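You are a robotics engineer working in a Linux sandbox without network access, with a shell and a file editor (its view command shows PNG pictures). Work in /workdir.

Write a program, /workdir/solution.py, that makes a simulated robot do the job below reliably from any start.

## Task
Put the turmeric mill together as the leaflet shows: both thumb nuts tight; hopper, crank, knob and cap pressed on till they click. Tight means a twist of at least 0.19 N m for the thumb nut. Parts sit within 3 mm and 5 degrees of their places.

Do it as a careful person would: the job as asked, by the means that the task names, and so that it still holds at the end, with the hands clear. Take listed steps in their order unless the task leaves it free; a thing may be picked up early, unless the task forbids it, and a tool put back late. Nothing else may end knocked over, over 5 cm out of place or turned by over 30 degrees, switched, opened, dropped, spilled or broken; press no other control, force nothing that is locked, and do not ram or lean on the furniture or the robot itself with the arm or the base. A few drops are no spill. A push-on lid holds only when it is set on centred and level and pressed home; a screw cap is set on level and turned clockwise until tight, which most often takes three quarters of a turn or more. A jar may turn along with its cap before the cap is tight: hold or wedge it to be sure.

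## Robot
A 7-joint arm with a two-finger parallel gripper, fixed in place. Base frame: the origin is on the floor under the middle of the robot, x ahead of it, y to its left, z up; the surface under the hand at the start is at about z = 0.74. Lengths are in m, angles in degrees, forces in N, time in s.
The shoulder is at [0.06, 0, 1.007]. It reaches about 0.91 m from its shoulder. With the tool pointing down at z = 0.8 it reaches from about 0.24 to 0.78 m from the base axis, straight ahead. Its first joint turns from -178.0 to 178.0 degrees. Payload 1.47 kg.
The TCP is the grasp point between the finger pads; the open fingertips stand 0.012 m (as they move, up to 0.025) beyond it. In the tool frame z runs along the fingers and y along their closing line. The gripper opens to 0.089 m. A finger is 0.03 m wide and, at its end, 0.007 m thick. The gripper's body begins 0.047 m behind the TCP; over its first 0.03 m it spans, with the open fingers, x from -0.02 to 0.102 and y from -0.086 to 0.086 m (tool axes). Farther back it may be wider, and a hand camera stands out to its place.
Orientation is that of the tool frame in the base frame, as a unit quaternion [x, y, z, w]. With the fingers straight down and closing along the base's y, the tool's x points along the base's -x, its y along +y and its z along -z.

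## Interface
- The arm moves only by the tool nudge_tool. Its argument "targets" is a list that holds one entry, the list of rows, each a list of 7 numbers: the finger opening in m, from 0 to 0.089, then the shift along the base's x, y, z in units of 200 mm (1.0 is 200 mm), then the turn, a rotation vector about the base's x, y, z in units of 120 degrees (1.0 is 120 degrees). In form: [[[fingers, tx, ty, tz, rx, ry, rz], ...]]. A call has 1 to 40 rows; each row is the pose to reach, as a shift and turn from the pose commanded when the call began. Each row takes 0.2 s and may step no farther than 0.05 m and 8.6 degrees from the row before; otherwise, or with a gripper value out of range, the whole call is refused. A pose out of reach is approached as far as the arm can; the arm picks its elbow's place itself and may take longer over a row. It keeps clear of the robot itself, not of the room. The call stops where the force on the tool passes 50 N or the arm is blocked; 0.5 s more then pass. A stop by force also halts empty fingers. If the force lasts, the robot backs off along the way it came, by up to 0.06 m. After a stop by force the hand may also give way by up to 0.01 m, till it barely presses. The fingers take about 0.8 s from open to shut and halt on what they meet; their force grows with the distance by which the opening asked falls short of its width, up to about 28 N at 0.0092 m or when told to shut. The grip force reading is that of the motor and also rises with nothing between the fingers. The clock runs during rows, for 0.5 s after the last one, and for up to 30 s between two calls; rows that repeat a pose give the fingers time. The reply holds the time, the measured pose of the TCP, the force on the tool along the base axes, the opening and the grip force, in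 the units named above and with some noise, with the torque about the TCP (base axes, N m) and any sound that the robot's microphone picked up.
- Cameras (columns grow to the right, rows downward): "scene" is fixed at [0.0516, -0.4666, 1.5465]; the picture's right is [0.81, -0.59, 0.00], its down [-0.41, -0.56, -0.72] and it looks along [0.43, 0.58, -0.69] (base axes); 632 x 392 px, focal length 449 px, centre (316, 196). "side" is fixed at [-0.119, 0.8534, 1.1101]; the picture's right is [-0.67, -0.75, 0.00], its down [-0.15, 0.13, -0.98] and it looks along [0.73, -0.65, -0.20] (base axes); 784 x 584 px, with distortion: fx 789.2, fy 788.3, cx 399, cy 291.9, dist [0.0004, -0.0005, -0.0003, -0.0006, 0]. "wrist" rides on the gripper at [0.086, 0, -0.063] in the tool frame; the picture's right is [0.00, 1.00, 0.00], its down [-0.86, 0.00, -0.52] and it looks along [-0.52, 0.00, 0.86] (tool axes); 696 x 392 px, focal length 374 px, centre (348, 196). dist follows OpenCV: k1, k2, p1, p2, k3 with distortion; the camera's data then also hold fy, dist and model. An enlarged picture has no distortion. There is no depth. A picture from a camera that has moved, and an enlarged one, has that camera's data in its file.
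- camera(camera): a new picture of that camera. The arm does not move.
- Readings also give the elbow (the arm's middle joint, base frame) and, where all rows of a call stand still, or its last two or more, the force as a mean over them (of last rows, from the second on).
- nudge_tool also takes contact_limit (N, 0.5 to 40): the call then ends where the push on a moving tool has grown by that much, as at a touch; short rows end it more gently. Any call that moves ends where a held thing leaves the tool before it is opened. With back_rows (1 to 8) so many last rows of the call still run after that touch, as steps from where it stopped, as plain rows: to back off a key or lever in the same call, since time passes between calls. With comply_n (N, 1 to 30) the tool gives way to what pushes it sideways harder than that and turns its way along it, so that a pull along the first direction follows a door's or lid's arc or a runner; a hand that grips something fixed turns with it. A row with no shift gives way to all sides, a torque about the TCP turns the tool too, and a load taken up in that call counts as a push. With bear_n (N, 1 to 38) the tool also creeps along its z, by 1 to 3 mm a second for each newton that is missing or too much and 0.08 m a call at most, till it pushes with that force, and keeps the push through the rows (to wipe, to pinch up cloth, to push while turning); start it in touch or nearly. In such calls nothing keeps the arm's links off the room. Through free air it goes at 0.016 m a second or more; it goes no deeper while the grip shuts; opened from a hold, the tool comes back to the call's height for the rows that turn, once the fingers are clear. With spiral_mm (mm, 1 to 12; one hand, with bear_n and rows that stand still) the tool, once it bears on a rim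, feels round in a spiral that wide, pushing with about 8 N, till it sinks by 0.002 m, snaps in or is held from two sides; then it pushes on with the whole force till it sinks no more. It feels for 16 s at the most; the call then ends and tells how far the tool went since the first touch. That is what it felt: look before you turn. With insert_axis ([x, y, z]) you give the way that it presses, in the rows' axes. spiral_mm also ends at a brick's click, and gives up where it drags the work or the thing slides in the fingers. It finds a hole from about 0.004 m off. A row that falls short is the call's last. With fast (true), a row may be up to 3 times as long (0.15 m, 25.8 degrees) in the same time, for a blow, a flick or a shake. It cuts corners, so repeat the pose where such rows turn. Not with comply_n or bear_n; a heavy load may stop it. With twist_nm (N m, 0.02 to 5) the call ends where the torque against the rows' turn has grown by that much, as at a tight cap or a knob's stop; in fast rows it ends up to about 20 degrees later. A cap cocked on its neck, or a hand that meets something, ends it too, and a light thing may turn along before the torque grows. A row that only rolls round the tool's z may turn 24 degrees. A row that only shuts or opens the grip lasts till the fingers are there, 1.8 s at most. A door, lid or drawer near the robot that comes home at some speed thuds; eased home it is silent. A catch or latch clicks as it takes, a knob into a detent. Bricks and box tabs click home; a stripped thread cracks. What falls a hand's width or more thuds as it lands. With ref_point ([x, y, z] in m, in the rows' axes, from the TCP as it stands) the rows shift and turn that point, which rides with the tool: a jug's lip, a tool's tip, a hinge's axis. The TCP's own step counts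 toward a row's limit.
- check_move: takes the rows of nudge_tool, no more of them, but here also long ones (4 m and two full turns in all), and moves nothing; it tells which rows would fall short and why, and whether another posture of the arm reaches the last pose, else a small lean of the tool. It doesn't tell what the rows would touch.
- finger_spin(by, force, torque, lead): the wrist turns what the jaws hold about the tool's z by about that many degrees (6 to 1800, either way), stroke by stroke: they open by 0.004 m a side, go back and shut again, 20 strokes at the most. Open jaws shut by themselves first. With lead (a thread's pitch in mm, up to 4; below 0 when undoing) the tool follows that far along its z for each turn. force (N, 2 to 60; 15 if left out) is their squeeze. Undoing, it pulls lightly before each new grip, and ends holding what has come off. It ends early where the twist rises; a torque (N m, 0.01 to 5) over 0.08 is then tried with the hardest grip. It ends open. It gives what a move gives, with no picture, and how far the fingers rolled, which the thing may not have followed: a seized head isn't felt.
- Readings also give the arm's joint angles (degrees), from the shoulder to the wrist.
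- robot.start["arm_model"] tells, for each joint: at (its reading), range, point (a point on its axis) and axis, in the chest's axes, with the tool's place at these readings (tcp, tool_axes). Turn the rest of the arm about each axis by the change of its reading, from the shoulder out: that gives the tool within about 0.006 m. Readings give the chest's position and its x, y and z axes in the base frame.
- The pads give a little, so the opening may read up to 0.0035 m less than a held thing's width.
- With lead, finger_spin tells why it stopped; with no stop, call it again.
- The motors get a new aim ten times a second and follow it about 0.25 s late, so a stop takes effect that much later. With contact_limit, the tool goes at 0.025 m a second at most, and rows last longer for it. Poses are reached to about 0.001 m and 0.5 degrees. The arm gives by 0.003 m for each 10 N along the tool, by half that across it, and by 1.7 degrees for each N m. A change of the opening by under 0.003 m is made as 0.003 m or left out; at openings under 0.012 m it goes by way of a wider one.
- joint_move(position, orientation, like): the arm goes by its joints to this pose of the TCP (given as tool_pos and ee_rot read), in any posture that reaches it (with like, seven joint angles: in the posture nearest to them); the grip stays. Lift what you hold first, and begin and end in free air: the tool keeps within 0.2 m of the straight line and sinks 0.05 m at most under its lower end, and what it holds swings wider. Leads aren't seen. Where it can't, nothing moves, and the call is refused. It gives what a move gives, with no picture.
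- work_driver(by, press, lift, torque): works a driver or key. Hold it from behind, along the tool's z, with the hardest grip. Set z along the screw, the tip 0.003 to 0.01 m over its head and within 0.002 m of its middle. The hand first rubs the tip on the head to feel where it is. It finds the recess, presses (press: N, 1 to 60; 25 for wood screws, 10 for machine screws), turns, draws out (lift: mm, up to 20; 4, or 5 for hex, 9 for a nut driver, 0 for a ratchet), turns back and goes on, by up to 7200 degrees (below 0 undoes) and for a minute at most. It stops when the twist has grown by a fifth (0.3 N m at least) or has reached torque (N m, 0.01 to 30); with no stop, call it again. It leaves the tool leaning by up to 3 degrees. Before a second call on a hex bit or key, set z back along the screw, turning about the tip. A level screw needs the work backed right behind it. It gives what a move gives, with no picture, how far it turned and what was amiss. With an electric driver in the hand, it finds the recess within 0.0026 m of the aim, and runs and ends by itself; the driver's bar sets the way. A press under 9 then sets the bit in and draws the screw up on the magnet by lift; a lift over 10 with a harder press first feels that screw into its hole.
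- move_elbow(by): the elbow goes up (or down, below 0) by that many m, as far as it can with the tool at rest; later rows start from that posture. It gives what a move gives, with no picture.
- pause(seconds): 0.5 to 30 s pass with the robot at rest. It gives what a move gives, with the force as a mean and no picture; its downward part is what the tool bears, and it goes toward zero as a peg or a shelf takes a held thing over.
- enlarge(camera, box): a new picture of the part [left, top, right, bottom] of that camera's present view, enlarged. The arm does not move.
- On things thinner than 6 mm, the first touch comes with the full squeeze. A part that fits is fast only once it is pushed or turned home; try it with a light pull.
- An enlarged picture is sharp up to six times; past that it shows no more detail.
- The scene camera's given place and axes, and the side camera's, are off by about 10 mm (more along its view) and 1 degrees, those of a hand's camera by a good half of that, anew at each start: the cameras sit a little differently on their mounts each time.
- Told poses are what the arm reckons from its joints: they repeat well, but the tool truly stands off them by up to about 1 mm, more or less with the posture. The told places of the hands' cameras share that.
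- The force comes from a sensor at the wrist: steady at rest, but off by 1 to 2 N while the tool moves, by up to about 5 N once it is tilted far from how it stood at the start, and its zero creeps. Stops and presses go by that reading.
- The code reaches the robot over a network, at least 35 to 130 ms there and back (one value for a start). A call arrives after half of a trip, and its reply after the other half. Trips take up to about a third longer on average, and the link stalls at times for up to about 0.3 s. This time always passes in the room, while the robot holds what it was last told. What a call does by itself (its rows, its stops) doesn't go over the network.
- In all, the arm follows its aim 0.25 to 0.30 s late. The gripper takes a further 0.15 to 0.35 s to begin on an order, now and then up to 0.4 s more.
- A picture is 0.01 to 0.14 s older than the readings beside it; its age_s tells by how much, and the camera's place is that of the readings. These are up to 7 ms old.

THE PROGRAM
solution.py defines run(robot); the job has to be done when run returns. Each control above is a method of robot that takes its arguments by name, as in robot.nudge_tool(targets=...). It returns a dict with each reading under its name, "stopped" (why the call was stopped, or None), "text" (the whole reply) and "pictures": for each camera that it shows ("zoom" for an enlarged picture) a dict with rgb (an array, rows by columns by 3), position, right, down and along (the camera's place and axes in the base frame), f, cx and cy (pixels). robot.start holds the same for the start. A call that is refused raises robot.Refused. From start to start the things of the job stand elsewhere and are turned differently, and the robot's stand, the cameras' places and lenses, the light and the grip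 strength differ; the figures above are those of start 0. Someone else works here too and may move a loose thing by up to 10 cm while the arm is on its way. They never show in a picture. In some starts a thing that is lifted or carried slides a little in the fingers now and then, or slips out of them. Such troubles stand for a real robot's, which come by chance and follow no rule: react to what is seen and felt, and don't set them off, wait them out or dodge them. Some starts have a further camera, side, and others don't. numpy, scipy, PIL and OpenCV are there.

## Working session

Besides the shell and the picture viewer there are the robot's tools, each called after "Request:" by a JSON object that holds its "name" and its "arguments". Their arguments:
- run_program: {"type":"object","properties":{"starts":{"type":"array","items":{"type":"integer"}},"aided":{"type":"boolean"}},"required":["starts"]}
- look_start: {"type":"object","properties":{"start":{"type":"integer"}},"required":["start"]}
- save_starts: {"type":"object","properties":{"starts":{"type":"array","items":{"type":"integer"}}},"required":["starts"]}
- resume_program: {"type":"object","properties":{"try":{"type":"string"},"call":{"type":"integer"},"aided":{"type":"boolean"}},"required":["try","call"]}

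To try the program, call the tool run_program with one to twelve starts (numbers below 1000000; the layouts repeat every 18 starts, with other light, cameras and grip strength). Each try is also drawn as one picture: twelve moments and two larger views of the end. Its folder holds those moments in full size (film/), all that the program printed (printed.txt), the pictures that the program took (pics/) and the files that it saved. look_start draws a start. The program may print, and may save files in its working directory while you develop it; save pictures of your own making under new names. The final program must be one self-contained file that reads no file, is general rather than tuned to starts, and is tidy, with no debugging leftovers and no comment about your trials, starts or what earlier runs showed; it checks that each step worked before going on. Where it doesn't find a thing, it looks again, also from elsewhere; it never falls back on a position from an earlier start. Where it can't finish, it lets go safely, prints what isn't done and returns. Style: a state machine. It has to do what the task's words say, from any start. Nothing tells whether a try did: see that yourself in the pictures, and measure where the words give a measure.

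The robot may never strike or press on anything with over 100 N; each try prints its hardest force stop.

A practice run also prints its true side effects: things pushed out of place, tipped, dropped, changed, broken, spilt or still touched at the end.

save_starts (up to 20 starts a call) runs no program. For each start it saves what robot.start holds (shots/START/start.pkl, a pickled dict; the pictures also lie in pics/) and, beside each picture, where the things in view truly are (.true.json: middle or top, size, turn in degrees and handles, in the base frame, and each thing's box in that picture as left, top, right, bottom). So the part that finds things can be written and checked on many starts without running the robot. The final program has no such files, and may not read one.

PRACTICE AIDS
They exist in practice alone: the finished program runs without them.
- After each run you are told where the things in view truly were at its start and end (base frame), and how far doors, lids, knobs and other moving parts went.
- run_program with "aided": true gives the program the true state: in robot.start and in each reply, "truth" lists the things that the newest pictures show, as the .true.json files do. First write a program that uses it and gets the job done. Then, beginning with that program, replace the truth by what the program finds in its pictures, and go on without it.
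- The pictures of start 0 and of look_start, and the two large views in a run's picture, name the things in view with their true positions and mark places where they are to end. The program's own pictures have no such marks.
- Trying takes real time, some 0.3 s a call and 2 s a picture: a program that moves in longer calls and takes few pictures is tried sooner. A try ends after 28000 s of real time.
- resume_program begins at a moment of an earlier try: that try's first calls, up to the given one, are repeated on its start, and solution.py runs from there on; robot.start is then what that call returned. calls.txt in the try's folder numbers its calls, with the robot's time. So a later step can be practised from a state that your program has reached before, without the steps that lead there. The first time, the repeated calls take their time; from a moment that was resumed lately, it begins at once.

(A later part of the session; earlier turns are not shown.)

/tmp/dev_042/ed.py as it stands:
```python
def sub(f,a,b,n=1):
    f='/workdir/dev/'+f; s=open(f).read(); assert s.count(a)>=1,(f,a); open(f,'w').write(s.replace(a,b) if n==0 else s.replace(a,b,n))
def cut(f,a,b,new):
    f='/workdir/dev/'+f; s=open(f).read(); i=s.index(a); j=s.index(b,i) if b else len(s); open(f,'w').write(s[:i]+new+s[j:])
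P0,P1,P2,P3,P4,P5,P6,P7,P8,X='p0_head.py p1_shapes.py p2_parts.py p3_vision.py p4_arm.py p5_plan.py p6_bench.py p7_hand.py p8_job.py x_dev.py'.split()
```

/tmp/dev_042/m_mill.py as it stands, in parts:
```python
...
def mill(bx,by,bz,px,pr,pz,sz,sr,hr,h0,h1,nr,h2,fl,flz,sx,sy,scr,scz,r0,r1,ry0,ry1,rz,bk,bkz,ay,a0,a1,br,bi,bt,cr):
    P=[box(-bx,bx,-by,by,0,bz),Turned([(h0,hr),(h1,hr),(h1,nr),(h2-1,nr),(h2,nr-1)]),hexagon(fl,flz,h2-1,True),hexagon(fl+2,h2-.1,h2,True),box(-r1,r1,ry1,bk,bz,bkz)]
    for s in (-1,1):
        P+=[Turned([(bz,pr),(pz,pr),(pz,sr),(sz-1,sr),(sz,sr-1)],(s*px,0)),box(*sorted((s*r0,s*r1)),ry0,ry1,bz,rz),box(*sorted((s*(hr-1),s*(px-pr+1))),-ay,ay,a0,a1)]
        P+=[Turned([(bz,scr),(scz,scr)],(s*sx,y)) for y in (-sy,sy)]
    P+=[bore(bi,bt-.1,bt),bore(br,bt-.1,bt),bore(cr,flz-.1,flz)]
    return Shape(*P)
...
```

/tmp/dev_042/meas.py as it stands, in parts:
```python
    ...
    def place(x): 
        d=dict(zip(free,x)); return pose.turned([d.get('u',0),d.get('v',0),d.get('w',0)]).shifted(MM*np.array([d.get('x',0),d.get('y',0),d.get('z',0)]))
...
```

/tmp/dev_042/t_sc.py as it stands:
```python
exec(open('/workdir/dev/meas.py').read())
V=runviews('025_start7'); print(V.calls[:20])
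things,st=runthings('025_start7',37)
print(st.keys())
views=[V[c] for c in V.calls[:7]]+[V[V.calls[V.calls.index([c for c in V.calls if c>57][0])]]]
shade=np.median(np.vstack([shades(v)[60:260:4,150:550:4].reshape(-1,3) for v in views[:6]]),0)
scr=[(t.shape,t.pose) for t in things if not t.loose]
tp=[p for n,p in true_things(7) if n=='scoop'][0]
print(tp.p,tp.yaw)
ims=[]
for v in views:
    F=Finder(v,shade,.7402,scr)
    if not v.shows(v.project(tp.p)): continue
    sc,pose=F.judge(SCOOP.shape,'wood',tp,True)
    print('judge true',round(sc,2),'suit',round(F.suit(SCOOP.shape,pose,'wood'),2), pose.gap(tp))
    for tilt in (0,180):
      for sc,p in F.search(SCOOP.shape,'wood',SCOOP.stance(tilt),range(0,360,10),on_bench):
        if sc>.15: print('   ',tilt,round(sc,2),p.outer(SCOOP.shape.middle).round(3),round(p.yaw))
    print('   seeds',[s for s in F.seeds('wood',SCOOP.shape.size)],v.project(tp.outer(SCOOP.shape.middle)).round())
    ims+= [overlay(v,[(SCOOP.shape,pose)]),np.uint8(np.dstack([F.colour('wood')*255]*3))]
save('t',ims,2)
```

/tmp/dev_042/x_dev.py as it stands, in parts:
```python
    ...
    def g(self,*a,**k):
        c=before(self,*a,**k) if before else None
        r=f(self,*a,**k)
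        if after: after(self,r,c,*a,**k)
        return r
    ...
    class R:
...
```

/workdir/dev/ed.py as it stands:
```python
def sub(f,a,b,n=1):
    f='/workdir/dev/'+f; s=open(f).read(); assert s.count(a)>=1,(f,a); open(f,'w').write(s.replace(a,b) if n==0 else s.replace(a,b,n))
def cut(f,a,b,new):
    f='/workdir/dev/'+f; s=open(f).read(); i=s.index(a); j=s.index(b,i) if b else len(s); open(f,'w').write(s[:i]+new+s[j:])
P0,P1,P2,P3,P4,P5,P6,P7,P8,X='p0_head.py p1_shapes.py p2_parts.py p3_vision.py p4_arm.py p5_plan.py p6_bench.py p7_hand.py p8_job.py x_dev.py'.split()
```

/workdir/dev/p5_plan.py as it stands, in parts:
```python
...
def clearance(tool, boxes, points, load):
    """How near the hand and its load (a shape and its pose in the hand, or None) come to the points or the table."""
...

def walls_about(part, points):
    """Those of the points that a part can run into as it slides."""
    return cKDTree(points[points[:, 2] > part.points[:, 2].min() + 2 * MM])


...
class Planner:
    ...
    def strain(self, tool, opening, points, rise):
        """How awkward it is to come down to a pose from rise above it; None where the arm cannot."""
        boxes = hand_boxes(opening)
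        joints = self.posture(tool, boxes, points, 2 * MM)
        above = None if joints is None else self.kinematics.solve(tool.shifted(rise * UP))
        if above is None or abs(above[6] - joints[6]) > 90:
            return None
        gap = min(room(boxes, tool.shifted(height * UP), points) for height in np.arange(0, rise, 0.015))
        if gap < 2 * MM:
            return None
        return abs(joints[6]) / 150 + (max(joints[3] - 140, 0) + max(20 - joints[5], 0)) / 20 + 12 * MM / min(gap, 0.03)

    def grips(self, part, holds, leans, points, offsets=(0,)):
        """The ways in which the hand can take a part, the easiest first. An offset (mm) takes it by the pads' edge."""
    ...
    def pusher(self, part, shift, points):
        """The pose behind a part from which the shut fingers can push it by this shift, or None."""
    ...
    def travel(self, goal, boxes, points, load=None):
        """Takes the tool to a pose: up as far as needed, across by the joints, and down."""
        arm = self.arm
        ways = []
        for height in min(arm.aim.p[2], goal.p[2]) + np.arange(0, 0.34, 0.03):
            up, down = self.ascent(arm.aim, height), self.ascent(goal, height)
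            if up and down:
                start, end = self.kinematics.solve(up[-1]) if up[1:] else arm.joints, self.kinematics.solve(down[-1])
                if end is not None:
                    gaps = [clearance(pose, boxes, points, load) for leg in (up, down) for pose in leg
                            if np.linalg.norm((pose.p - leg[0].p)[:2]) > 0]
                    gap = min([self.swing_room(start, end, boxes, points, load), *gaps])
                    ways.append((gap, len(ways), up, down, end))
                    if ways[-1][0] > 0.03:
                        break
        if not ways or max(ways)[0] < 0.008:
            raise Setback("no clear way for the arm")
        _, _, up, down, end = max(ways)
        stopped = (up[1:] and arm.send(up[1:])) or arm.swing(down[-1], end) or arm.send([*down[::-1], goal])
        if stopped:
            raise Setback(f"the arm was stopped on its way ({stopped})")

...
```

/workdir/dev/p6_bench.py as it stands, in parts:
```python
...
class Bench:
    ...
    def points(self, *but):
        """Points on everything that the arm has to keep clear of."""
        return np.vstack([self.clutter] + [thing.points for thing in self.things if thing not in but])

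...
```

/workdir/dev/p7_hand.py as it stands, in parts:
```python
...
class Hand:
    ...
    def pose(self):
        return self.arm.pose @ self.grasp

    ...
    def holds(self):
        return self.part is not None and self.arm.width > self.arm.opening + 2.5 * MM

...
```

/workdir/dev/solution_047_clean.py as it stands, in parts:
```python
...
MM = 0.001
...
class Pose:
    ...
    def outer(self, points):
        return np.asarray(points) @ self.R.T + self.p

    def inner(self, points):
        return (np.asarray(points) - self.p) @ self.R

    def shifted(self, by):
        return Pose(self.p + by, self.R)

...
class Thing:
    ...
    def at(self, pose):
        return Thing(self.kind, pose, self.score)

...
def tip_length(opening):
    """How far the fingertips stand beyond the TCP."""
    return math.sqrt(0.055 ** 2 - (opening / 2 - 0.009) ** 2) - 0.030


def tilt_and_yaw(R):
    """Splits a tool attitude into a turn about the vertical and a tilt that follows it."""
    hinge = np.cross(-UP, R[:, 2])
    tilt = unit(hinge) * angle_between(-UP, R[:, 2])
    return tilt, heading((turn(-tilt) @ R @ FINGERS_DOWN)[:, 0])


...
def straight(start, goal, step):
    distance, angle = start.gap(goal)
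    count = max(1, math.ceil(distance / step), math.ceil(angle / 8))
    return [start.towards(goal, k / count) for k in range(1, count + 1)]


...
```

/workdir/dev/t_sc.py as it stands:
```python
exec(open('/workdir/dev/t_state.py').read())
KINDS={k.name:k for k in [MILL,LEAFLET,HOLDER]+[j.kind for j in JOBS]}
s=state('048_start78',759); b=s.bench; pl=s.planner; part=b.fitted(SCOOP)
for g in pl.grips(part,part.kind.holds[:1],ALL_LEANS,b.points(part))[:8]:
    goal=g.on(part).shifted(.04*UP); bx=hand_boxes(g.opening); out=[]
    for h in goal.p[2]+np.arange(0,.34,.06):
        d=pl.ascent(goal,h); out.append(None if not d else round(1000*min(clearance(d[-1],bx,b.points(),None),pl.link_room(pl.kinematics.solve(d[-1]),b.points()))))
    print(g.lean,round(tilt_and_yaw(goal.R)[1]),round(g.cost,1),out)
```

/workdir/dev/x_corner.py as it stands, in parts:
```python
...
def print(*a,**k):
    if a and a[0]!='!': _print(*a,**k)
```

```bash
cd /workdir && python3 - <<'E'
exec(open('/workdir/dev/ed.py').read())
sub(P5,'''        """How awkward it is to come down to a pose from rise above it; None where the arm cannot."""''',
 '''        """How awkward it is to come straight down to a pose, with a halt at rise above it; None where the arm cannot."""''')
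sub(P5,"for height in np.arange(0, rise, 0.015))","for height in np.arange(0, max(rise, 0.18), 0.015))")
sub(P5,'''            if up and down:
                start, end =''','''            if up and down and all(shaft_free(leg, boxes, points, load) for leg in (up, down)):
                start, end =''')
sub(P5,'''def walls_about(part, points):''','''def shaft_free(leg, boxes, points, load):
    """Whether nothing hangs in a way that leads up through these poses. It may start in a narrow place."""
    margin = min(clearance(leg[0], boxes, points, load) - MM, MM)
    return all(clearance(pose, boxes, points, load) > margin for a, b in zip(leg, leg[1:]) for pose in straight(a, b, 0.012))


def walls_about(part, points):''')
E
OMP_NUM_THREADS=1 python3 dev/t_sc.py; cat >> dev/t_sc.py <<'E'
M=b.mill.pose; y=M.R[:,1]
print([(g.lean,round(g.cost,1)) for g in pl.grips(part,part.kind.holds[:1],range(30,60,5),b.points(part),(-9,0,9))][:5])
t=pl.pusher(part.at(part.pose.shifted(-.012*y)),.02*y,b.points(part)); print(t and (tilt_and_yaw(t.R),M.inner(t.outer([0,0,tip_length(0)]))/MM, pl.strain(t.shifted(.02*y),0,b.points(part),.04)))
E
OMP_NUM_THREADS=1 python3 dev/t_sc.py | tail -2
```

```text
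[(45, np.float64(9.4)), (50, np.float64(10.3)), (45, np.float64(10.9)), (55, np.float64(11.1)), (50, np.float64(11.6))]
((array([  0.1542463, -39.9997026,   0.       ]), -179.77905790370386), array([ 4.03109664e-14, -9.86067322e+01,  2.26418141e+01]), np.float64(3.531347951604017))
```

```bash
cd /workdir && ls dev && wc -l solution.py dev/p*.py && cat dev/build.py && cat dev/x_blind.py
```

```text
__pycache__
bak047
build.py
ed.py
fake.py
fix0.pkl
fix1.pkl
fix12.pkl
fix15.pkl
fix2.pkl
fix3.pkl
fix4.pkl
fix6.pkl
fix7.pkl
fix9.pkl
judge.py
lg.sh
lib0.py
m_mill.py
m_parts.py
meas.py
mills.pkl
mont.py
mount0.pkl
mounts.pkl
p0_head.py
p1_shapes.py
p2_parts.py
p3_vision.py
p4_arm.py
p5_plan.py
p6_bench.py
p7_hand.py
p8_job.py
par.sh
sm.py
solution_047_clean.py
t_a.py
t_cover.py
t_cover2.py
t_dim.py
t_dim2.py
t_exam.py
t_find.py
t_leaf.py
t_look.py
t_out.py
t_parts.py
t_peg.py
t_plan.py
t_rec.py
t_rec2.py
t_sc.py
t_state.py
t_stock.py
t_study.py
t_sup.py
t_why.py
x_askew.py
x_blind.py
x_corner.py
x_dev.py
x_drag.py
x_drop.py
x_e1.py
x_e2.py
x_lib.py
x_stop.py
x_survey.py
x_t.py
x_toss.py
x_views.py
x_views2.py
  2440 solution.py
   107 dev/p0_head.py
   176 dev/p1_shapes.py
   234 dev/p2_parts.py
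   320 dev/p3_vision.py
   187 dev/p4_arm.py
   372 dev/p5_plan.py
   422 dev/p6_bench.py
   113 dev/p7_hand.py
   603 dev/p8_job.py
  4974 total
import glob,sys,re,pickle,base64,zlib
def source(extra=()):
    return ''.join(open(f).read() for f in sorted(glob.glob('/workdir/dev/p[0-9]*_*.py'))+list(extra))
if __name__=='__main__':
    a=sys.argv[1:]; tail=''
    if '--resume' in a:   # --resume runs/NNN_startS CALL : state saved at or before that call
        i=a.index('--resume'); d,n=a[i+1],int(a[i+2]); a=a[:i]
        S=pickle.load(open(d+'/state.pkl','rb'))['states']; k=max(k for k in S if k<=n); st=S[k]; print('state of call',k,'todo',st['todo'])
        if 'start' not in st:
            s=pickle.load(open('/workdir/shots/0/start.pkl','rb')); st['start']={n:s[n] for n in('arm_model','chest position')}
        st['call']=n; st['exact']=k==n
        tail='\nRESUME=%r\n'%base64.b64encode(zlib.compress(pickle.dumps(st))).decode()
    open('/workdir/solution.py','w').write(source(a)+tail)

_m=Bench.measure
def measure(s,part,short):
    LAST['m']=LAST.get('m',0)+1
    return None if LAST['m']==1 else _m(s,part,short)
Bench.measure=measure
```

```bash
cd /workdir && cat dev/p8*.py
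```

```text
# ---------------------------------------------------------------- the job

@dataclass
class Move:
    """A part, how to take it and where to bring it: to its seat, or to a spot on the table, where it comes to rest."""
    part: Thing
    grip: Grip
    goal: Pose
    rest: Pose = None
    origin: Pose = None
    felt_in: bool = False

    @property
    def to_seat(self):
        return self.rest is None


class Assembly:
    """The state machine. Each state is a method that returns the next one; a setback leads to recover."""

    MOST_SETBACKS = 8
    MOST_APPROACHES = 24
    TIGHT = 0.3
    HARDEST_PRESS = 42

    def __init__(self, robot):
        self.robot = robot
        self.arm = Arm(robot)
        self.planner = Planner(self.arm)
        self.bench = Bench(self.arm, self.planner)
        self.hand = Hand(self.arm, self.planner, self.bench)
        self.todo = list(JOBS)
        self.subject = self.move = None
        self.missed = None
        self.trouble = None
        self.tight = False
        self.setbacks = self.approaches = self.pushes = 0

    def run(self):
        state = self.survey
        while state:
            try:
                state = state()
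            except (Setback, self.robot.Refused) as trouble:
                self.trouble = str(trouble)
                self.setbacks += 1
                state = self.recover if self.setbacks <= self.MOST_SETBACKS else self.give_up

    @property
    def job(self):
        return self.todo[0]

    @property
    def clicked(self):
        return "snap" in self.arm.sounds or "click" in self.arm.sounds

    def at_height(self, pose, z):
        """The pose moved straight up or down, till its foot is z mm over the table."""
        return pose.shifted(UP * (self.bench.table_z + z * MM - pose.p[2]))

    def height(self, pose):
        return (pose.p[2] - self.bench.table_z) / MM

    # ------------------------------------------------------------ finding a part

    def survey(self):
        self.bench.survey()
        return self.choose

    def choose(self):
        """Settles what to pick up next."""
        if not self.todo:
            return self.inspect
        self.move = None
        if self.approaches > self.MOST_APPROACHES:
            self.trouble = f"the {self.job.kind.name} could not be brought to its place"
            return self.give_up
        parts = self.bench.loose(self.job.kind)
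        if not parts:
            return self.search
        self.subject = part = parts[0]
        if part.kind in self.bench.fallen and self.unsure(part):
            return self.study
        if self.job.kind is KNOB and part.tilt < 20 and not self.bench.follow_crank(self.bench.fitted(CRANK)):
            raise Setback("the crank is not to be made out")
        blockers = self.in_lane() if self.job.kind is SCOOP else []
        if blockers:
            self.subject = part = blockers[0]
            self.move = self.move_aside(part)
        else:
            self.move = self.first_move(part, [part]) or self.make_room(part)
        if self.move:
            return self.approach
        return self.study if self.unsure(part) else self.push_out

    def unsure(self, part):
        return not part.studied and not self.bench.in_holder(part)

    def study(self):
        """Makes sure of a part that may have fallen, or lies in a tight place, before the hand comes near it."""
        part = self.subject
        self.approaches += 1
        if self.bench.study(part) > 0.18:
            return self.choose
        self.doubt(part)
        return self.search

    def doubt(self, part):
        """Strikes a part off the stock, to be looked for afresh."""
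        if part in self.bench.things:
            self.bench.things.remove(part)
        self.bench.mistaken.append(part)
        self.missed = part.kind, part.middle

    def search(self):
        """Looks for a missing part: where it was last, then all over the table, from two sets of places."""
        bench = self.bench
        kind, point = self.missed or (self.job.kind, None)
        self.missed = None
        seen = []
        for views in bench.searches(point):
            bench.take_stock(views)
            if sum(thing.score > 0.32 for thing in bench.loose(kind)) >= bench.wanted[kind]:
                return self.choose
            bench.fallen.add(kind)
            seen += views
        if not bench.trace(kind, seen):
            bench.take_stock(seen, picky=False)
        if not bench.loose(self.job.kind):
            self.setbacks += 3
            raise Setback(f"the {self.job.kind.name} is nowhere to be seen")
        return self.choose

    # ------------------------------------------------------------ planning a move

    def in_lane(self):
        """The parts that lie where the scoop is slid in."""
        lane = Shape(box(-34, 34, -165, 0, 7, 80))
        return [thing for thing in self.bench.things if thing.loose and thing.kind.holds and thing.kind is not SCOOP
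                and lane.contains(self.bench.mill.pose.inner(thing.points), 0).any()]

    def move_to_seat(self, part, but):
        """A move that takes a part straight to its seat, or None. The things in but are no obstacles."""
        job, points = self.job, self.bench.points(*but)
        for grip in self.planner.grips(part, job.kind.holds[:1], job.leans if part.tilt < 20 else ALL_LEANS, points):
            moves = []
            for yaw, lean in itertools.product(job.yaws, grip.leans_for(0)):
                spin = Pose(R=tool_attitude(yaw, lean) @ grip.tool.R.T).yaw
                if job.kind.period and abs(wrap(spin, job.kind.period)) > 3 or job.kind is THUMB_NUT and abs(lean) > 2:
                    continue
                seat = self.bench.seat(job) @ upright(np.zeros(3), spin - wrap(spin, job.kind.period or 1))
                tool = self.at_height(seat, job.release) @ grip.tool
                joints = self.planner.posture(tool, hand_boxes(grip.width + 8 * MM), points, -1 * MM)
                above = self.arm.kinematics.solve(self.at_height(seat, job.entry + job.kind.sag + 30) @ grip.tool)
                if joints is not None and above is not None:
                    moves.append((abs(joints[6]) + 100 * len(moves) * (yaw == 270), len(moves), Move(part, grip, seat)))
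            if moves:
                return min(moves)[2]
        return None

    def set_downs(self, part, tilt, but):
        """Yields moves that put a part on a free spot of the table with this tilt (None: as it is).

        A squat part may be let go somewhat short of that tilt, and then settles by itself.
        """
        points = self.bench.points(*but)
        spots = self.bench.free_spots(part, points)
        leans = ALL_LEANS if part.tilt > 20 else range(0, 51, 10)
        grips = (self.planner.grips(part, part.kind.holds, leans, points)
                 or self.planner.grips(part, part.kind.holds, ALL_LEANS, points, (-9, 0, 9))
                 or self.planner.grips(part, (), leans[::2], points))
        for short, grip in itertools.product((0,) if tilt is None or part.kind is KNOB else (0, 15), grips):
            taken = tilt_and_yaw(grip.on(part).R)[1]
            yaws = sorted(range(-300, -59, 30), key=lambda yaw: abs(wrap(yaw - taken)))
            for lean, spot, yaw in itertools.product(grip.leans_for(tilt, short), spots, yaws):
                goal, rest = (resting(part.shape, tool_attitude(yaw, angle) @ grip.tool.R.T, spot)
                              for angle in (lean - math.copysign(short, lean), lean))
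                strain = self.planner.strain(goal @ grip.tool, grip.opening, points, 0.06)
                if strain is not None and strain < 2.5:
                    yield Move(part, grip, goal, rest)

    def roll_backs(self, part, but):
        """Yields moves that roll a bar toward its foot: the hand lets it go tipped sideways, and it settles from there."""
        points = self.bench.points(*but)
        grips = self.planner.grips(part, (), range(-30, 46, 15), points)
        for grip, spot, yaw, roll in itertools.product(grips, self.bench.free_spots(part, points),
                                                       (-180, -135, -225, -90, -270), (40, -40)):
            R, further = (turn(angle * level(yaw)) @ tool_attitude(yaw, grip.lean) @ grip.tool.R.T
                          for angle in (roll, 2 * roll))
            goal, opening = resting(part.shape, R, spot), grip.width + 8 * MM
            goal = goal.shifted(max(spot[2] - lowest(hand_boxes(opening), goal @ grip.tool).min(), 0) * UP)
            strain = self.planner.strain(goal @ grip.tool, opening, points, 0.06)
            if R[2, 2] > part.pose.axis[2] + 0.2 and strain is not None and strain < 2.5:
                yield Move(part, grip, goal, resting(part.shape, further, spot))

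    def move_aside(self, part):
        return next(self.set_downs(part, None, [part]), None)

    def move_nearer(self, part, stops, but):
        """The first move of a way to the seat with so many stops on the table, or None."""
        if stops == 0:
            return self.move_to_seat(part, but)
        lower = [tilt for tilt in {0, *part.kind.tilts} if quarter_turns(part.kind, tilt) == part.quarter_turns - 1]
        found = []
        for tilt in lower + [None] * (part.quarter_turns < stops):
            for move in itertools.islice(self.set_downs(part, tilt, but), 12):
                then = self.move_nearer(part.at(move.rest), stops - 1, but)
                if then:
                    found.append((then.grip.cost - abs(then.grip.lean) / 10, len(found), move))
                    if found[-1][0] < 1.2 or len(found) > 5 or stops > 1:
                        break
            if found:
                return min(found)[2]
        return None

    def first_move(self, part, but):
        """The first move of the way to the seat with the fewest stops, or None. A leaning part is put down first."""
        if part.rolled:
            moves = self.roll_backs(part, but)
        elif part.leaning:
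            tilts = [90] if part.kind is SPINDLE else sorted(part.kind.tilts, key=lambda tilt: abs(tilt - part.tilt))
            moves = (move for tilt in (*tilts, None) for move in self.set_downs(part, tilt, but))
        else:
            moves = (self.move_nearer(part, part.quarter_turns + more, but) for more in range(3))
        return next(filter(None, moves), None)

    def make_room(self, part):
        """A move that takes away a neighbour which is in the way, or None."""
        near = [thing for thing in self.bench.things if thing.loose and thing.kind.holds and thing is not part]
        near.sort(key=lambda thing: cdist(thing.points[::5], part.points[::5]).min())
        for count, thing in enumerate(near[:3], 1):
            if self.first_move(part, [part, *near[:count]]):
                return self.move_aside(thing)
        return None

    # ------------------------------------------------------------ moving a part

    def approach(self):
        """Goes over the part and looks whether all is as planned. One picture tells too little of a leaning part."""
        arm, bench, part, grip = self.arm, self.bench, self.move.part, self.move.grip
        self.approaches += 1
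        expected, planned = part.pose, grip.on(part)
        rise = hover_height(part, planned)
        self.planner.set_fingers(grip.opening, bench.points())
        self.planner.failed.append(planned)
        self.planner.travel(planned.shifted(rise * UP), hand_boxes(arm.opening), bench.points())
        self.planner.failed.pop()
        if part.leaning:
            return self.pick
        bench.take_stock([arm.look()])
        found = bench.nearest(part)
        support = bench.examine(found) if found else 0
        if support < 0.4:
            self.doubt(found or part)
            return self.search
        if support < found.kind.plain and not found.studied:
            bench.fallen.add(found.kind)
            return self.choose
        part = self.move.part = found
        part.pose = part.like(expected)
        if not part.pose.near(expected, 0.015, 12):
            return self.choose
        if self.planner.strain(grip.on(part), grip.opening, bench.points(part), rise - 0.015) is None:
            self.planner.failed.append(planned)
            return self.choose
        return self.pick

    def pick(self):
        part = self.move.part
        self.hand.grasp_at(part, self.move.grip)
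        aside = self.planner.way_out(part, self.bench.points())
        self.move.origin = part.pose.shifted(aside)
        self.hand.lift(aside)
        self.arm.sounds = ""
        if not self.move.to_seat:
            return self.set_down
        return self.slide_in if part.kind is SCOOP else self.lower_in

    def set_down(self):
        """Puts the part in the hand on the table, or the spindle back into its holder."""
        hand, goal, part = self.hand, self.move.goal, self.hand.part
        hand.carry(goal.shifted((15 + 1.5 * part.kind.sag) * MM * UP))
        hand.regard()
        hand.move(goal.shifted(-1.5 * MM * UP), step=0.005, contact_limit=2)
        hand.let_go(0.02 + np.ptp(part.at(goal).points[:, 2]))
        part.pose, part.studied = self.move.rest, False
        return self.choose

    def push_out(self):
        """Pushes a part that the jaws cannot get round into the open, with the shut fingers."""
        arm, bench, part = self.arm, self.bench, self.subject
        self.approaches += 1
        way = None if bench.in_holder(part) else self.planner.push(part, bench.points(part))
        if way is None:
            self.doubt(part)
            raise Setback(f"there is no way to take the {part.kind.name}")
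        tool, shift = way
        self.planner.set_fingers(0, bench.points())
        self.planner.travel(tool.shifted(0.04 * UP), hand_boxes(0), bench.points())
        self.planner.failed.append(tool)
        if not arm.line(tool, step=0.005, contact_limit=4):
            arm.shift(shift, step=0.004, contact_limit=4)
        arm.shift(0.04 * UP)
        bench.things.remove(part)
        bench.fallen.add(part.kind)
        self.missed = part.kind, part.middle + shift
        return self.search

    def vantage(self, higher):
        """Where the part waits over its seat: the nearest place from which it leaves its peg in view."""
        hand, job, mill = self.hand, self.job, self.bench.mill.pose
        top = self.at_height(self.move.goal, job.entry + 5).p
        for rise, aside in ((14, 0), (22, 0), (28, 0), (28, 24)):
            pose = self.at_height(self.move.goal, job.entry + job.kind.sag + rise + higher)
            pose = pose.shifted(aside * MM * mill.R[:, 1])
            eye = (hand.grasp.inverse() @ self.arm.hand_camera).p
            if not job.peg or not hand.part.shape.hides(pose.inner([top]), eye)[0]:
                break
        return pose

    def regard(self, suspicious=False):
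        """A part that is not made out in the fingers is taken afresh, if there are tries to spare."""
        if not self.hand.regard(suspicious) and self.setbacks < self.MOST_SETBACKS / 2:
            raise Setback(f"the {self.job.kind.name} hangs askew in the fingers")

    def sight(self):
        """Measures what the part in the hand goes onto. Returns the part's pose for each height on its way in.

        The way leads over the peg where that is seen, and then draws the peg into line.
        """
        bench, job = self.bench, self.job
        view = self.arm.look()
        load = (self.hand.part.shape, self.hand.pose)
        mill, support = fit([view], MILL.shape, bench.mill.pose, (1, 1, 0.5, 0, 0, 0.2), (2, 1.2, 0.7),
                            [*bench.screens([view], bench.mill), load])
        mill = mill if support > 0.4 else bench.mill.pose
        seat = mill @ bench.mill.pose.inverse() @ self.move.goal
        sway = bench.sway(job.peg, self.at_height(seat, job.entry).p, load) if job.peg else np.zeros(3)
        return lambda z: seat.shifted((z - job.seat[2]) * MM * UP + ramp(job.entry - z, 24, 8) * sway)

    def lower_in(self):
        """Lowers the part into its place. Where it catches, the hand looks again, and then feels round as well."""
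        hand, job = self.hand, self.job
        for attempt in range(4):
            if attempt:
                hand.move(self.at_height(hand.pose, job.entry + 10), step=0.01)
            hand.carry(self.vantage(3 * attempt))
            self.regard(suspicious=attempt > 1)
            way = self.sight()
            hand.move(way(job.entry + job.kind.sag + 3))
            if self.sink(way, feel=attempt > 0):
                return self.tighten if job.kind is THUMB_NUT else self.release
        raise Setback(f"the {job.kind.name} does not go in")

    def sink(self, way, feel):
        """Pushes the part lightly down its way. Tells whether it got as deep as it should."""
        hand, release = self.hand, self.job.release
        for push in range(2 + feel):
            if push == 2:
                self.arm.stand(3, bear_n=9, spiral_mm=2.5, insert_axis=[0, 0, -1])
                hand.check()
            now = self.height(hand.pose)
            aside = (hand.pose.p - way(now).p) * [1, 1, 0] * (push == 2)
            hand.follow([way(z).shifted(aside) for z in (*np.arange(now - 4, release, -4), release)], contact_limit=6)
            if self.height(hand.pose) < release + 2.5:
                return True
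        if self.height(hand.pose) < release + 12:
            hand.regard(suspicious=True)
        return self.height(hand.pose) < release + 2.5

    def slide_in(self):
        """Slides the scoop between its rails, up to the stop; it feels to both sides for the gap."""
        hand, job = self.hand, self.job
        ahead, right = self.bench.mill.pose.R[:, 1], self.bench.mill.pose.R[:, 0]
        hand.carry(self.move.goal.shifted(-0.076 * ahead + 0.012 * UP))
        self.regard()
        seat = self.sight()(job.seat[2] + 2)
        for aside in np.r_[0:2:0.4, 0:-3:-0.4, 2:3:0.4] * MM:
            hand.move(seat.shifted(-0.075 * ahead + aside * right), step=0.005)
            hand.move(seat.shifted(-0.06 * ahead + aside * right), step=0.003, contact_limit=3)
            if np.dot(seat.p - hand.pose.p, ahead) < 0.065:
                hand.move(seat.shifted(0.012 * ahead + aside * right), step=0.005, contact_limit=6)
                break
        if np.dot(seat.p - hand.pose.p, ahead) > 4 * MM:
            raise Setback("the scoop does not slide in")
        self.arm.shift(-0.5 * MM * ahead - 2.5 * MM * UP, step=0.002, contact_limit=3)
        return self.release

    def tighten(self):
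        """Turns the nut down its thread till it is tight on the bridge."""
        for _ in range(6):
            stopped = self.arm.call("finger_spin", by=1800, force=15, torque=self.TIGHT, lead=1)
            self.arm.opening = self.arm.width
            if stopped:
                break
        self.tight = "twist" in (stopped or "")
        return self.release

    def release(self):
        hand, job, part = self.hand, self.job, self.hand.part
        tips = lowest(hand_boxes(self.arm.width), self.arm.pose).min()
        hand.let_go(max(self.bench.table_z + (job.entry + 12) * MM - tips, 0.03))
        part.pose, part.loose = self.move.goal, False
        self.move.felt_in = "thud" not in self.arm.sounds
        return self.check

    # ------------------------------------------------------------ checking and pressing

    def check(self):
        """Looks whether the part sits in its place."""
        job, part, seat = self.job, self.move.part, self.move.goal
        part.pose = seat
        short = 72 if job.kind is SCOOP else (job.release + 4 if self.move.felt_in else job.entry) - job.seat[2]
        pose = self.bench.measure(part, short)
        if pose is None:
            self.bench.things.remove(part)
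            part.loose, self.missed = True, (part.kind, part.middle)
            raise Setback(f"the {job.kind.name} is not on the mill")
        part.pose = pose
        if job.press and self.clicked:
            return self.tick_off
        if self.seated(part.pose) and (self.tight or job.kind is not THUMB_NUT):
            return self.press if job.press else self.tick_off
        self.setbacks += 1
        self.trouble = f"the {job.kind.name} does not sit right"
        return self.take_again if self.setbacks <= self.MOST_SETBACKS else self.give_up

    def seated(self, pose):
        """Whether a pose is the seat's. A part that is still to be pressed home stands a little higher."""
        offset = self.move.goal.inner(pose.p) / MM
        aside = 2 if self.job.kind is SCOOP else 8 if self.job.kind is KNOB else 3
        return math.hypot(*offset[:2]) < aside and offset[2] < (5 if self.job.press else 2.5)

    def take_again(self):
        """Takes hold of the part where it sits on the mill."""
        arm, job, part, grip = self.arm, self.job, self.move.part, self.move.grip
        tool = grip.on(part)
        rise = hover_height(part, tool) if job.kind is SCOOP else (job.entry + 30 - self.height(part.pose)) * MM
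        self.planner.set_fingers(grip.width + 8 * MM, self.bench.points())
        self.planner.travel(tool.shifted(rise * UP), hand_boxes(arm.opening), self.bench.points())
        self.hand.grasp_at(part, grip)
        self.move.felt_in = False
        if job.kind is THUMB_NUT:
            return self.tighten
        self.withdraw()
        return self.slide_in if part.kind is SCOOP else self.lower_in

    def withdraw(self):
        """Draws the part in the hand out of the mill, the way it went in."""
        hand, job, seat = self.hand, self.job, self.move.goal
        offset = self.bench.mill.pose.R.T @ (hand.pose.p - seat.p)
        if job.kind is SCOOP:
            if offset[1] > -0.07 and abs(offset[0]) < 0.01 and offset[2] < 0.02:
                hand.move(hand.pose.shifted(MM * UP - (0.076 + offset[1]) * seat.R[:, 1]), step=0.01)
        elif np.linalg.norm(offset[:2]) < 0.02 and self.height(hand.pose) < job.entry + 10:
            hand.move(self.at_height(hand.pose, job.entry + 14), step=0.005, contact_limit=15)

    def press(self):
        """Presses the part home with the fingertips, ever harder till it clicks."""
        arm, part, press, mill = self.arm, self.move.part, self.job.press, self.bench.mill.pose
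        top = part.pose.p + press.top * MM * UP - press.front * MM * mill.R[:, 1]
        if press.lean:
            # Leaning fingers push the near rim toward the axis as well, so that the part does not tip.
            R, way = tool_attitude(mill.yaw - 90, press.lean), -UP
        else:
            # A loaded arm gives outward as well as upward, which this slant makes up for.
            yaw = min((mill.yaw, mill.yaw + 180), key=lambda yaw: abs(wrap(yaw - tilt_and_yaw(arm.aim.R)[1])))
            R, way = tool_attitude(yaw), 0.37 * unit((arm.kinematics.shoulder - top) * [1, 1, 0]) - UP
        self.planner.set_fingers(press.opening * MM, self.bench.points())
        tool = Pose(top - tip_length(arm.opening) * R[:, 2], R)
        self.planner.travel(tool.shifted(0.025 * UP), hand_boxes(arm.opening), self.bench.points())
        arm.line(tool.shifted(-MM * UP), step=0.004, contact_limit=3)
        touch = arm.aim
        for depth in range(6, 43, 3):
            stopped = arm.line(touch.shifted(depth * MM * way), step=0.002)
            self.move.felt_in = depth < 9 or arm.force[2] > 3
            if stopped or self.clicked or np.linalg.norm(arm.force) > self.HARDEST_PRESS or not self.move.felt_in:
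                break
        arm.line(touch, step=0.006, rest=0)
        arm.line(tool.shifted(0.03 * UP))
        if not self.clicked:
            raise Setback(f"the {part.kind.name} did not click")
        return self.check

    def tick_off(self):
        self.move.part.pose = self.move.goal
        self.bench.wanted[self.todo.pop(0).kind] -= 1
        self.setbacks = self.approaches = 0
        self.tight, self.planner.failed = False, []
        return self.choose

    def inspect(self):
        """A last look at the two parts that are still free to move: the crank with its knob, and the scoop."""
        bench, self.move = self.bench, None
        knob, scoop = bench.fitted(KNOB), bench.fitted(SCOOP)
        seen = bench.follow_crank(knob)
        astray = math.dist(bench.mill.pose.inner(knob.pose.p)[:2] / MM, (PIN_X, 0))
        if seen and astray > (2.4 if self.approaches else 1.6) and self.approaches < 3:
            self.approaches += 1
            return self.turn_crank
        scoop.pose = seat = bench.seat(next(job for job in JOBS if job.kind is SCOOP))
        scoop.pose = bench.measure(scoop, 40) or seat
        short = math.inf if scoop.pose is seat else scoop.pose.gap(seat)[0] / MM
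        if short > 2 and self.pushes < 2:
            self.pushes += 1
            return self.push_scoop
        amiss = [name for name, good in (("crank", seen and astray < 3), ("scoop", short < 2.5)) if not good]
        print(f"Not seen in its place at the end: {', '.join(amiss)}." if amiss else "The mill is put together.")
        return self.stand_clear

    def stand_clear(self):
        """Draws the hand up and away from the mill."""
        point = self.bench.mill.pose.outer([0, -0.1, 0])
        with contextlib.suppress(Setback, self.robot.Refused):
            self.bench.stand_off(point, 0.48, [(-180, 15), (-180, 25)])
        return None

    def guide(self, part, leans, shifts):
        """Takes a fitted part and moves it through these shifts, or till it meets a stop."""
        arm, bench = self.arm, self.bench
        for grip in self.planner.grips(part, part.kind.holds[:1], leans, bench.points(part))[:1]:
            self.planner.set_fingers(grip.opening, bench.points())
            self.planner.travel(grip.on(part).shifted(0.04 * UP), hand_boxes(grip.opening), bench.points())
            self.hand.grasp_at(part, grip)
            start = arm.aim
            arm.send([start.shifted(shift) for shift in (*shifts, shifts[-1])], contact_limit=8)
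            self.hand.let_go(0.04)
            part.loose = False

    def turn_crank(self):
        """Brings the crank into line by its knob, and pushes the spindle upright within its play."""
        mill, knob, crank = self.bench.mill.pose, self.bench.fitted(KNOB), self.bench.fitted(CRANK)
        angle = -heading(mill.inner(knob.pose.p))
        arc = [knob.pose.turned(gone * UP, mill.p).p for gone in np.linspace(0, angle, 3 + int(abs(angle) / 3))]
        arc += list(np.linspace(arc[-1], mill.outer([(PIN_X - 1) * MM, 0, mill.inner(knob.pose.p)[2]]), 3))
        self.guide(knob, (0,), arc - arc[0])
        knob.pose, crank.pose = upright(arc[-1]), upright(crank.pose.p, mill.yaw)
        return self.inspect

    def push_scoop(self):
        """Pushes the scoop back to its stop."""
        mill, scoop = self.bench.mill.pose, self.bench.fitted(SCOOP)
        reach = 0.015 - mill.inner(scoop.pose.p)[1]
        self.guide(scoop, range(30, 60, 5), np.arange(0, reach + 4 * MM, 4 * MM)[:, None] * mill.R[:, 1])
        return self.inspect

    # ------------------------------------------------------------ when something goes wrong

    def recover(self):
        """Finds the state from which the job goes on."""
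        arm, hand, bench, move = self.arm, self.hand, self.bench, self.move
        if not bench.surveyed:
            return self.survey
        if move:
            bench.fallen.add(move.part.kind)
            move.part.studied = False
        if hand.holds:
            return self.put_back
        lost, hand.part = hand.part, None
        if lost:
            last = arm.pose @ hand.grasp
            arm.set_opening(move.grip.width + 8 * MM)
            if move.to_seat and np.linalg.norm((last.p - move.goal.p)[:2]) < (0.06 if lost.kind is SCOOP else 0.01):
                lost.pose, lost.loose = move.goal, False
                bench.things.append(lost)
            else:
                self.missed = lost.kind, last.p
        arm.shift(0.03 * UP)
        if move and not move.part.loose:
            return self.check
        return self.search if self.missed else self.choose

    def put_back(self):
        """Returns the part in the hand to where it was taken from. A spindle that hangs askew is laid on bare table."""
        move, bench, hand = self.move, self.bench, self.hand
        if move.to_seat:
            self.withdraw()
        goal = rest = move.origin
        if bench.in_holder(move.part.at(goal)) and not hand.regard():
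            for spot in bench.free_spots(move.part, bench.points())[:1]:
                yaw = heading(spot - self.arm.kinematics.shoulder) - 180
                goal, rest = (resting(SPINDLE.shape, tool_attitude(yaw, lean) @ hand.grasp.R, spot) for lean in (50, 90))
        self.move = Move(move.part, move.grip, goal, rest, move.origin)
        return self.set_down

    def give_up(self):
        """Puts down what the hand holds, draws it clear and tells what is left."""
        try:
            if self.hand.holds:
                self.put_back()
                self.set_down()
            self.arm.shift(0.05 * UP)
        except (Setback, self.robot.Refused) as trouble:
            print(f"The hand could not be cleared: {trouble}.")
        left = [job.kind.name for job in self.todo] or ["the last look"]
        print(f"Stopped: {self.trouble}. Not done: {', '.join(left)}.")
        return None


def run(robot):
    Assembly(robot).run()
```

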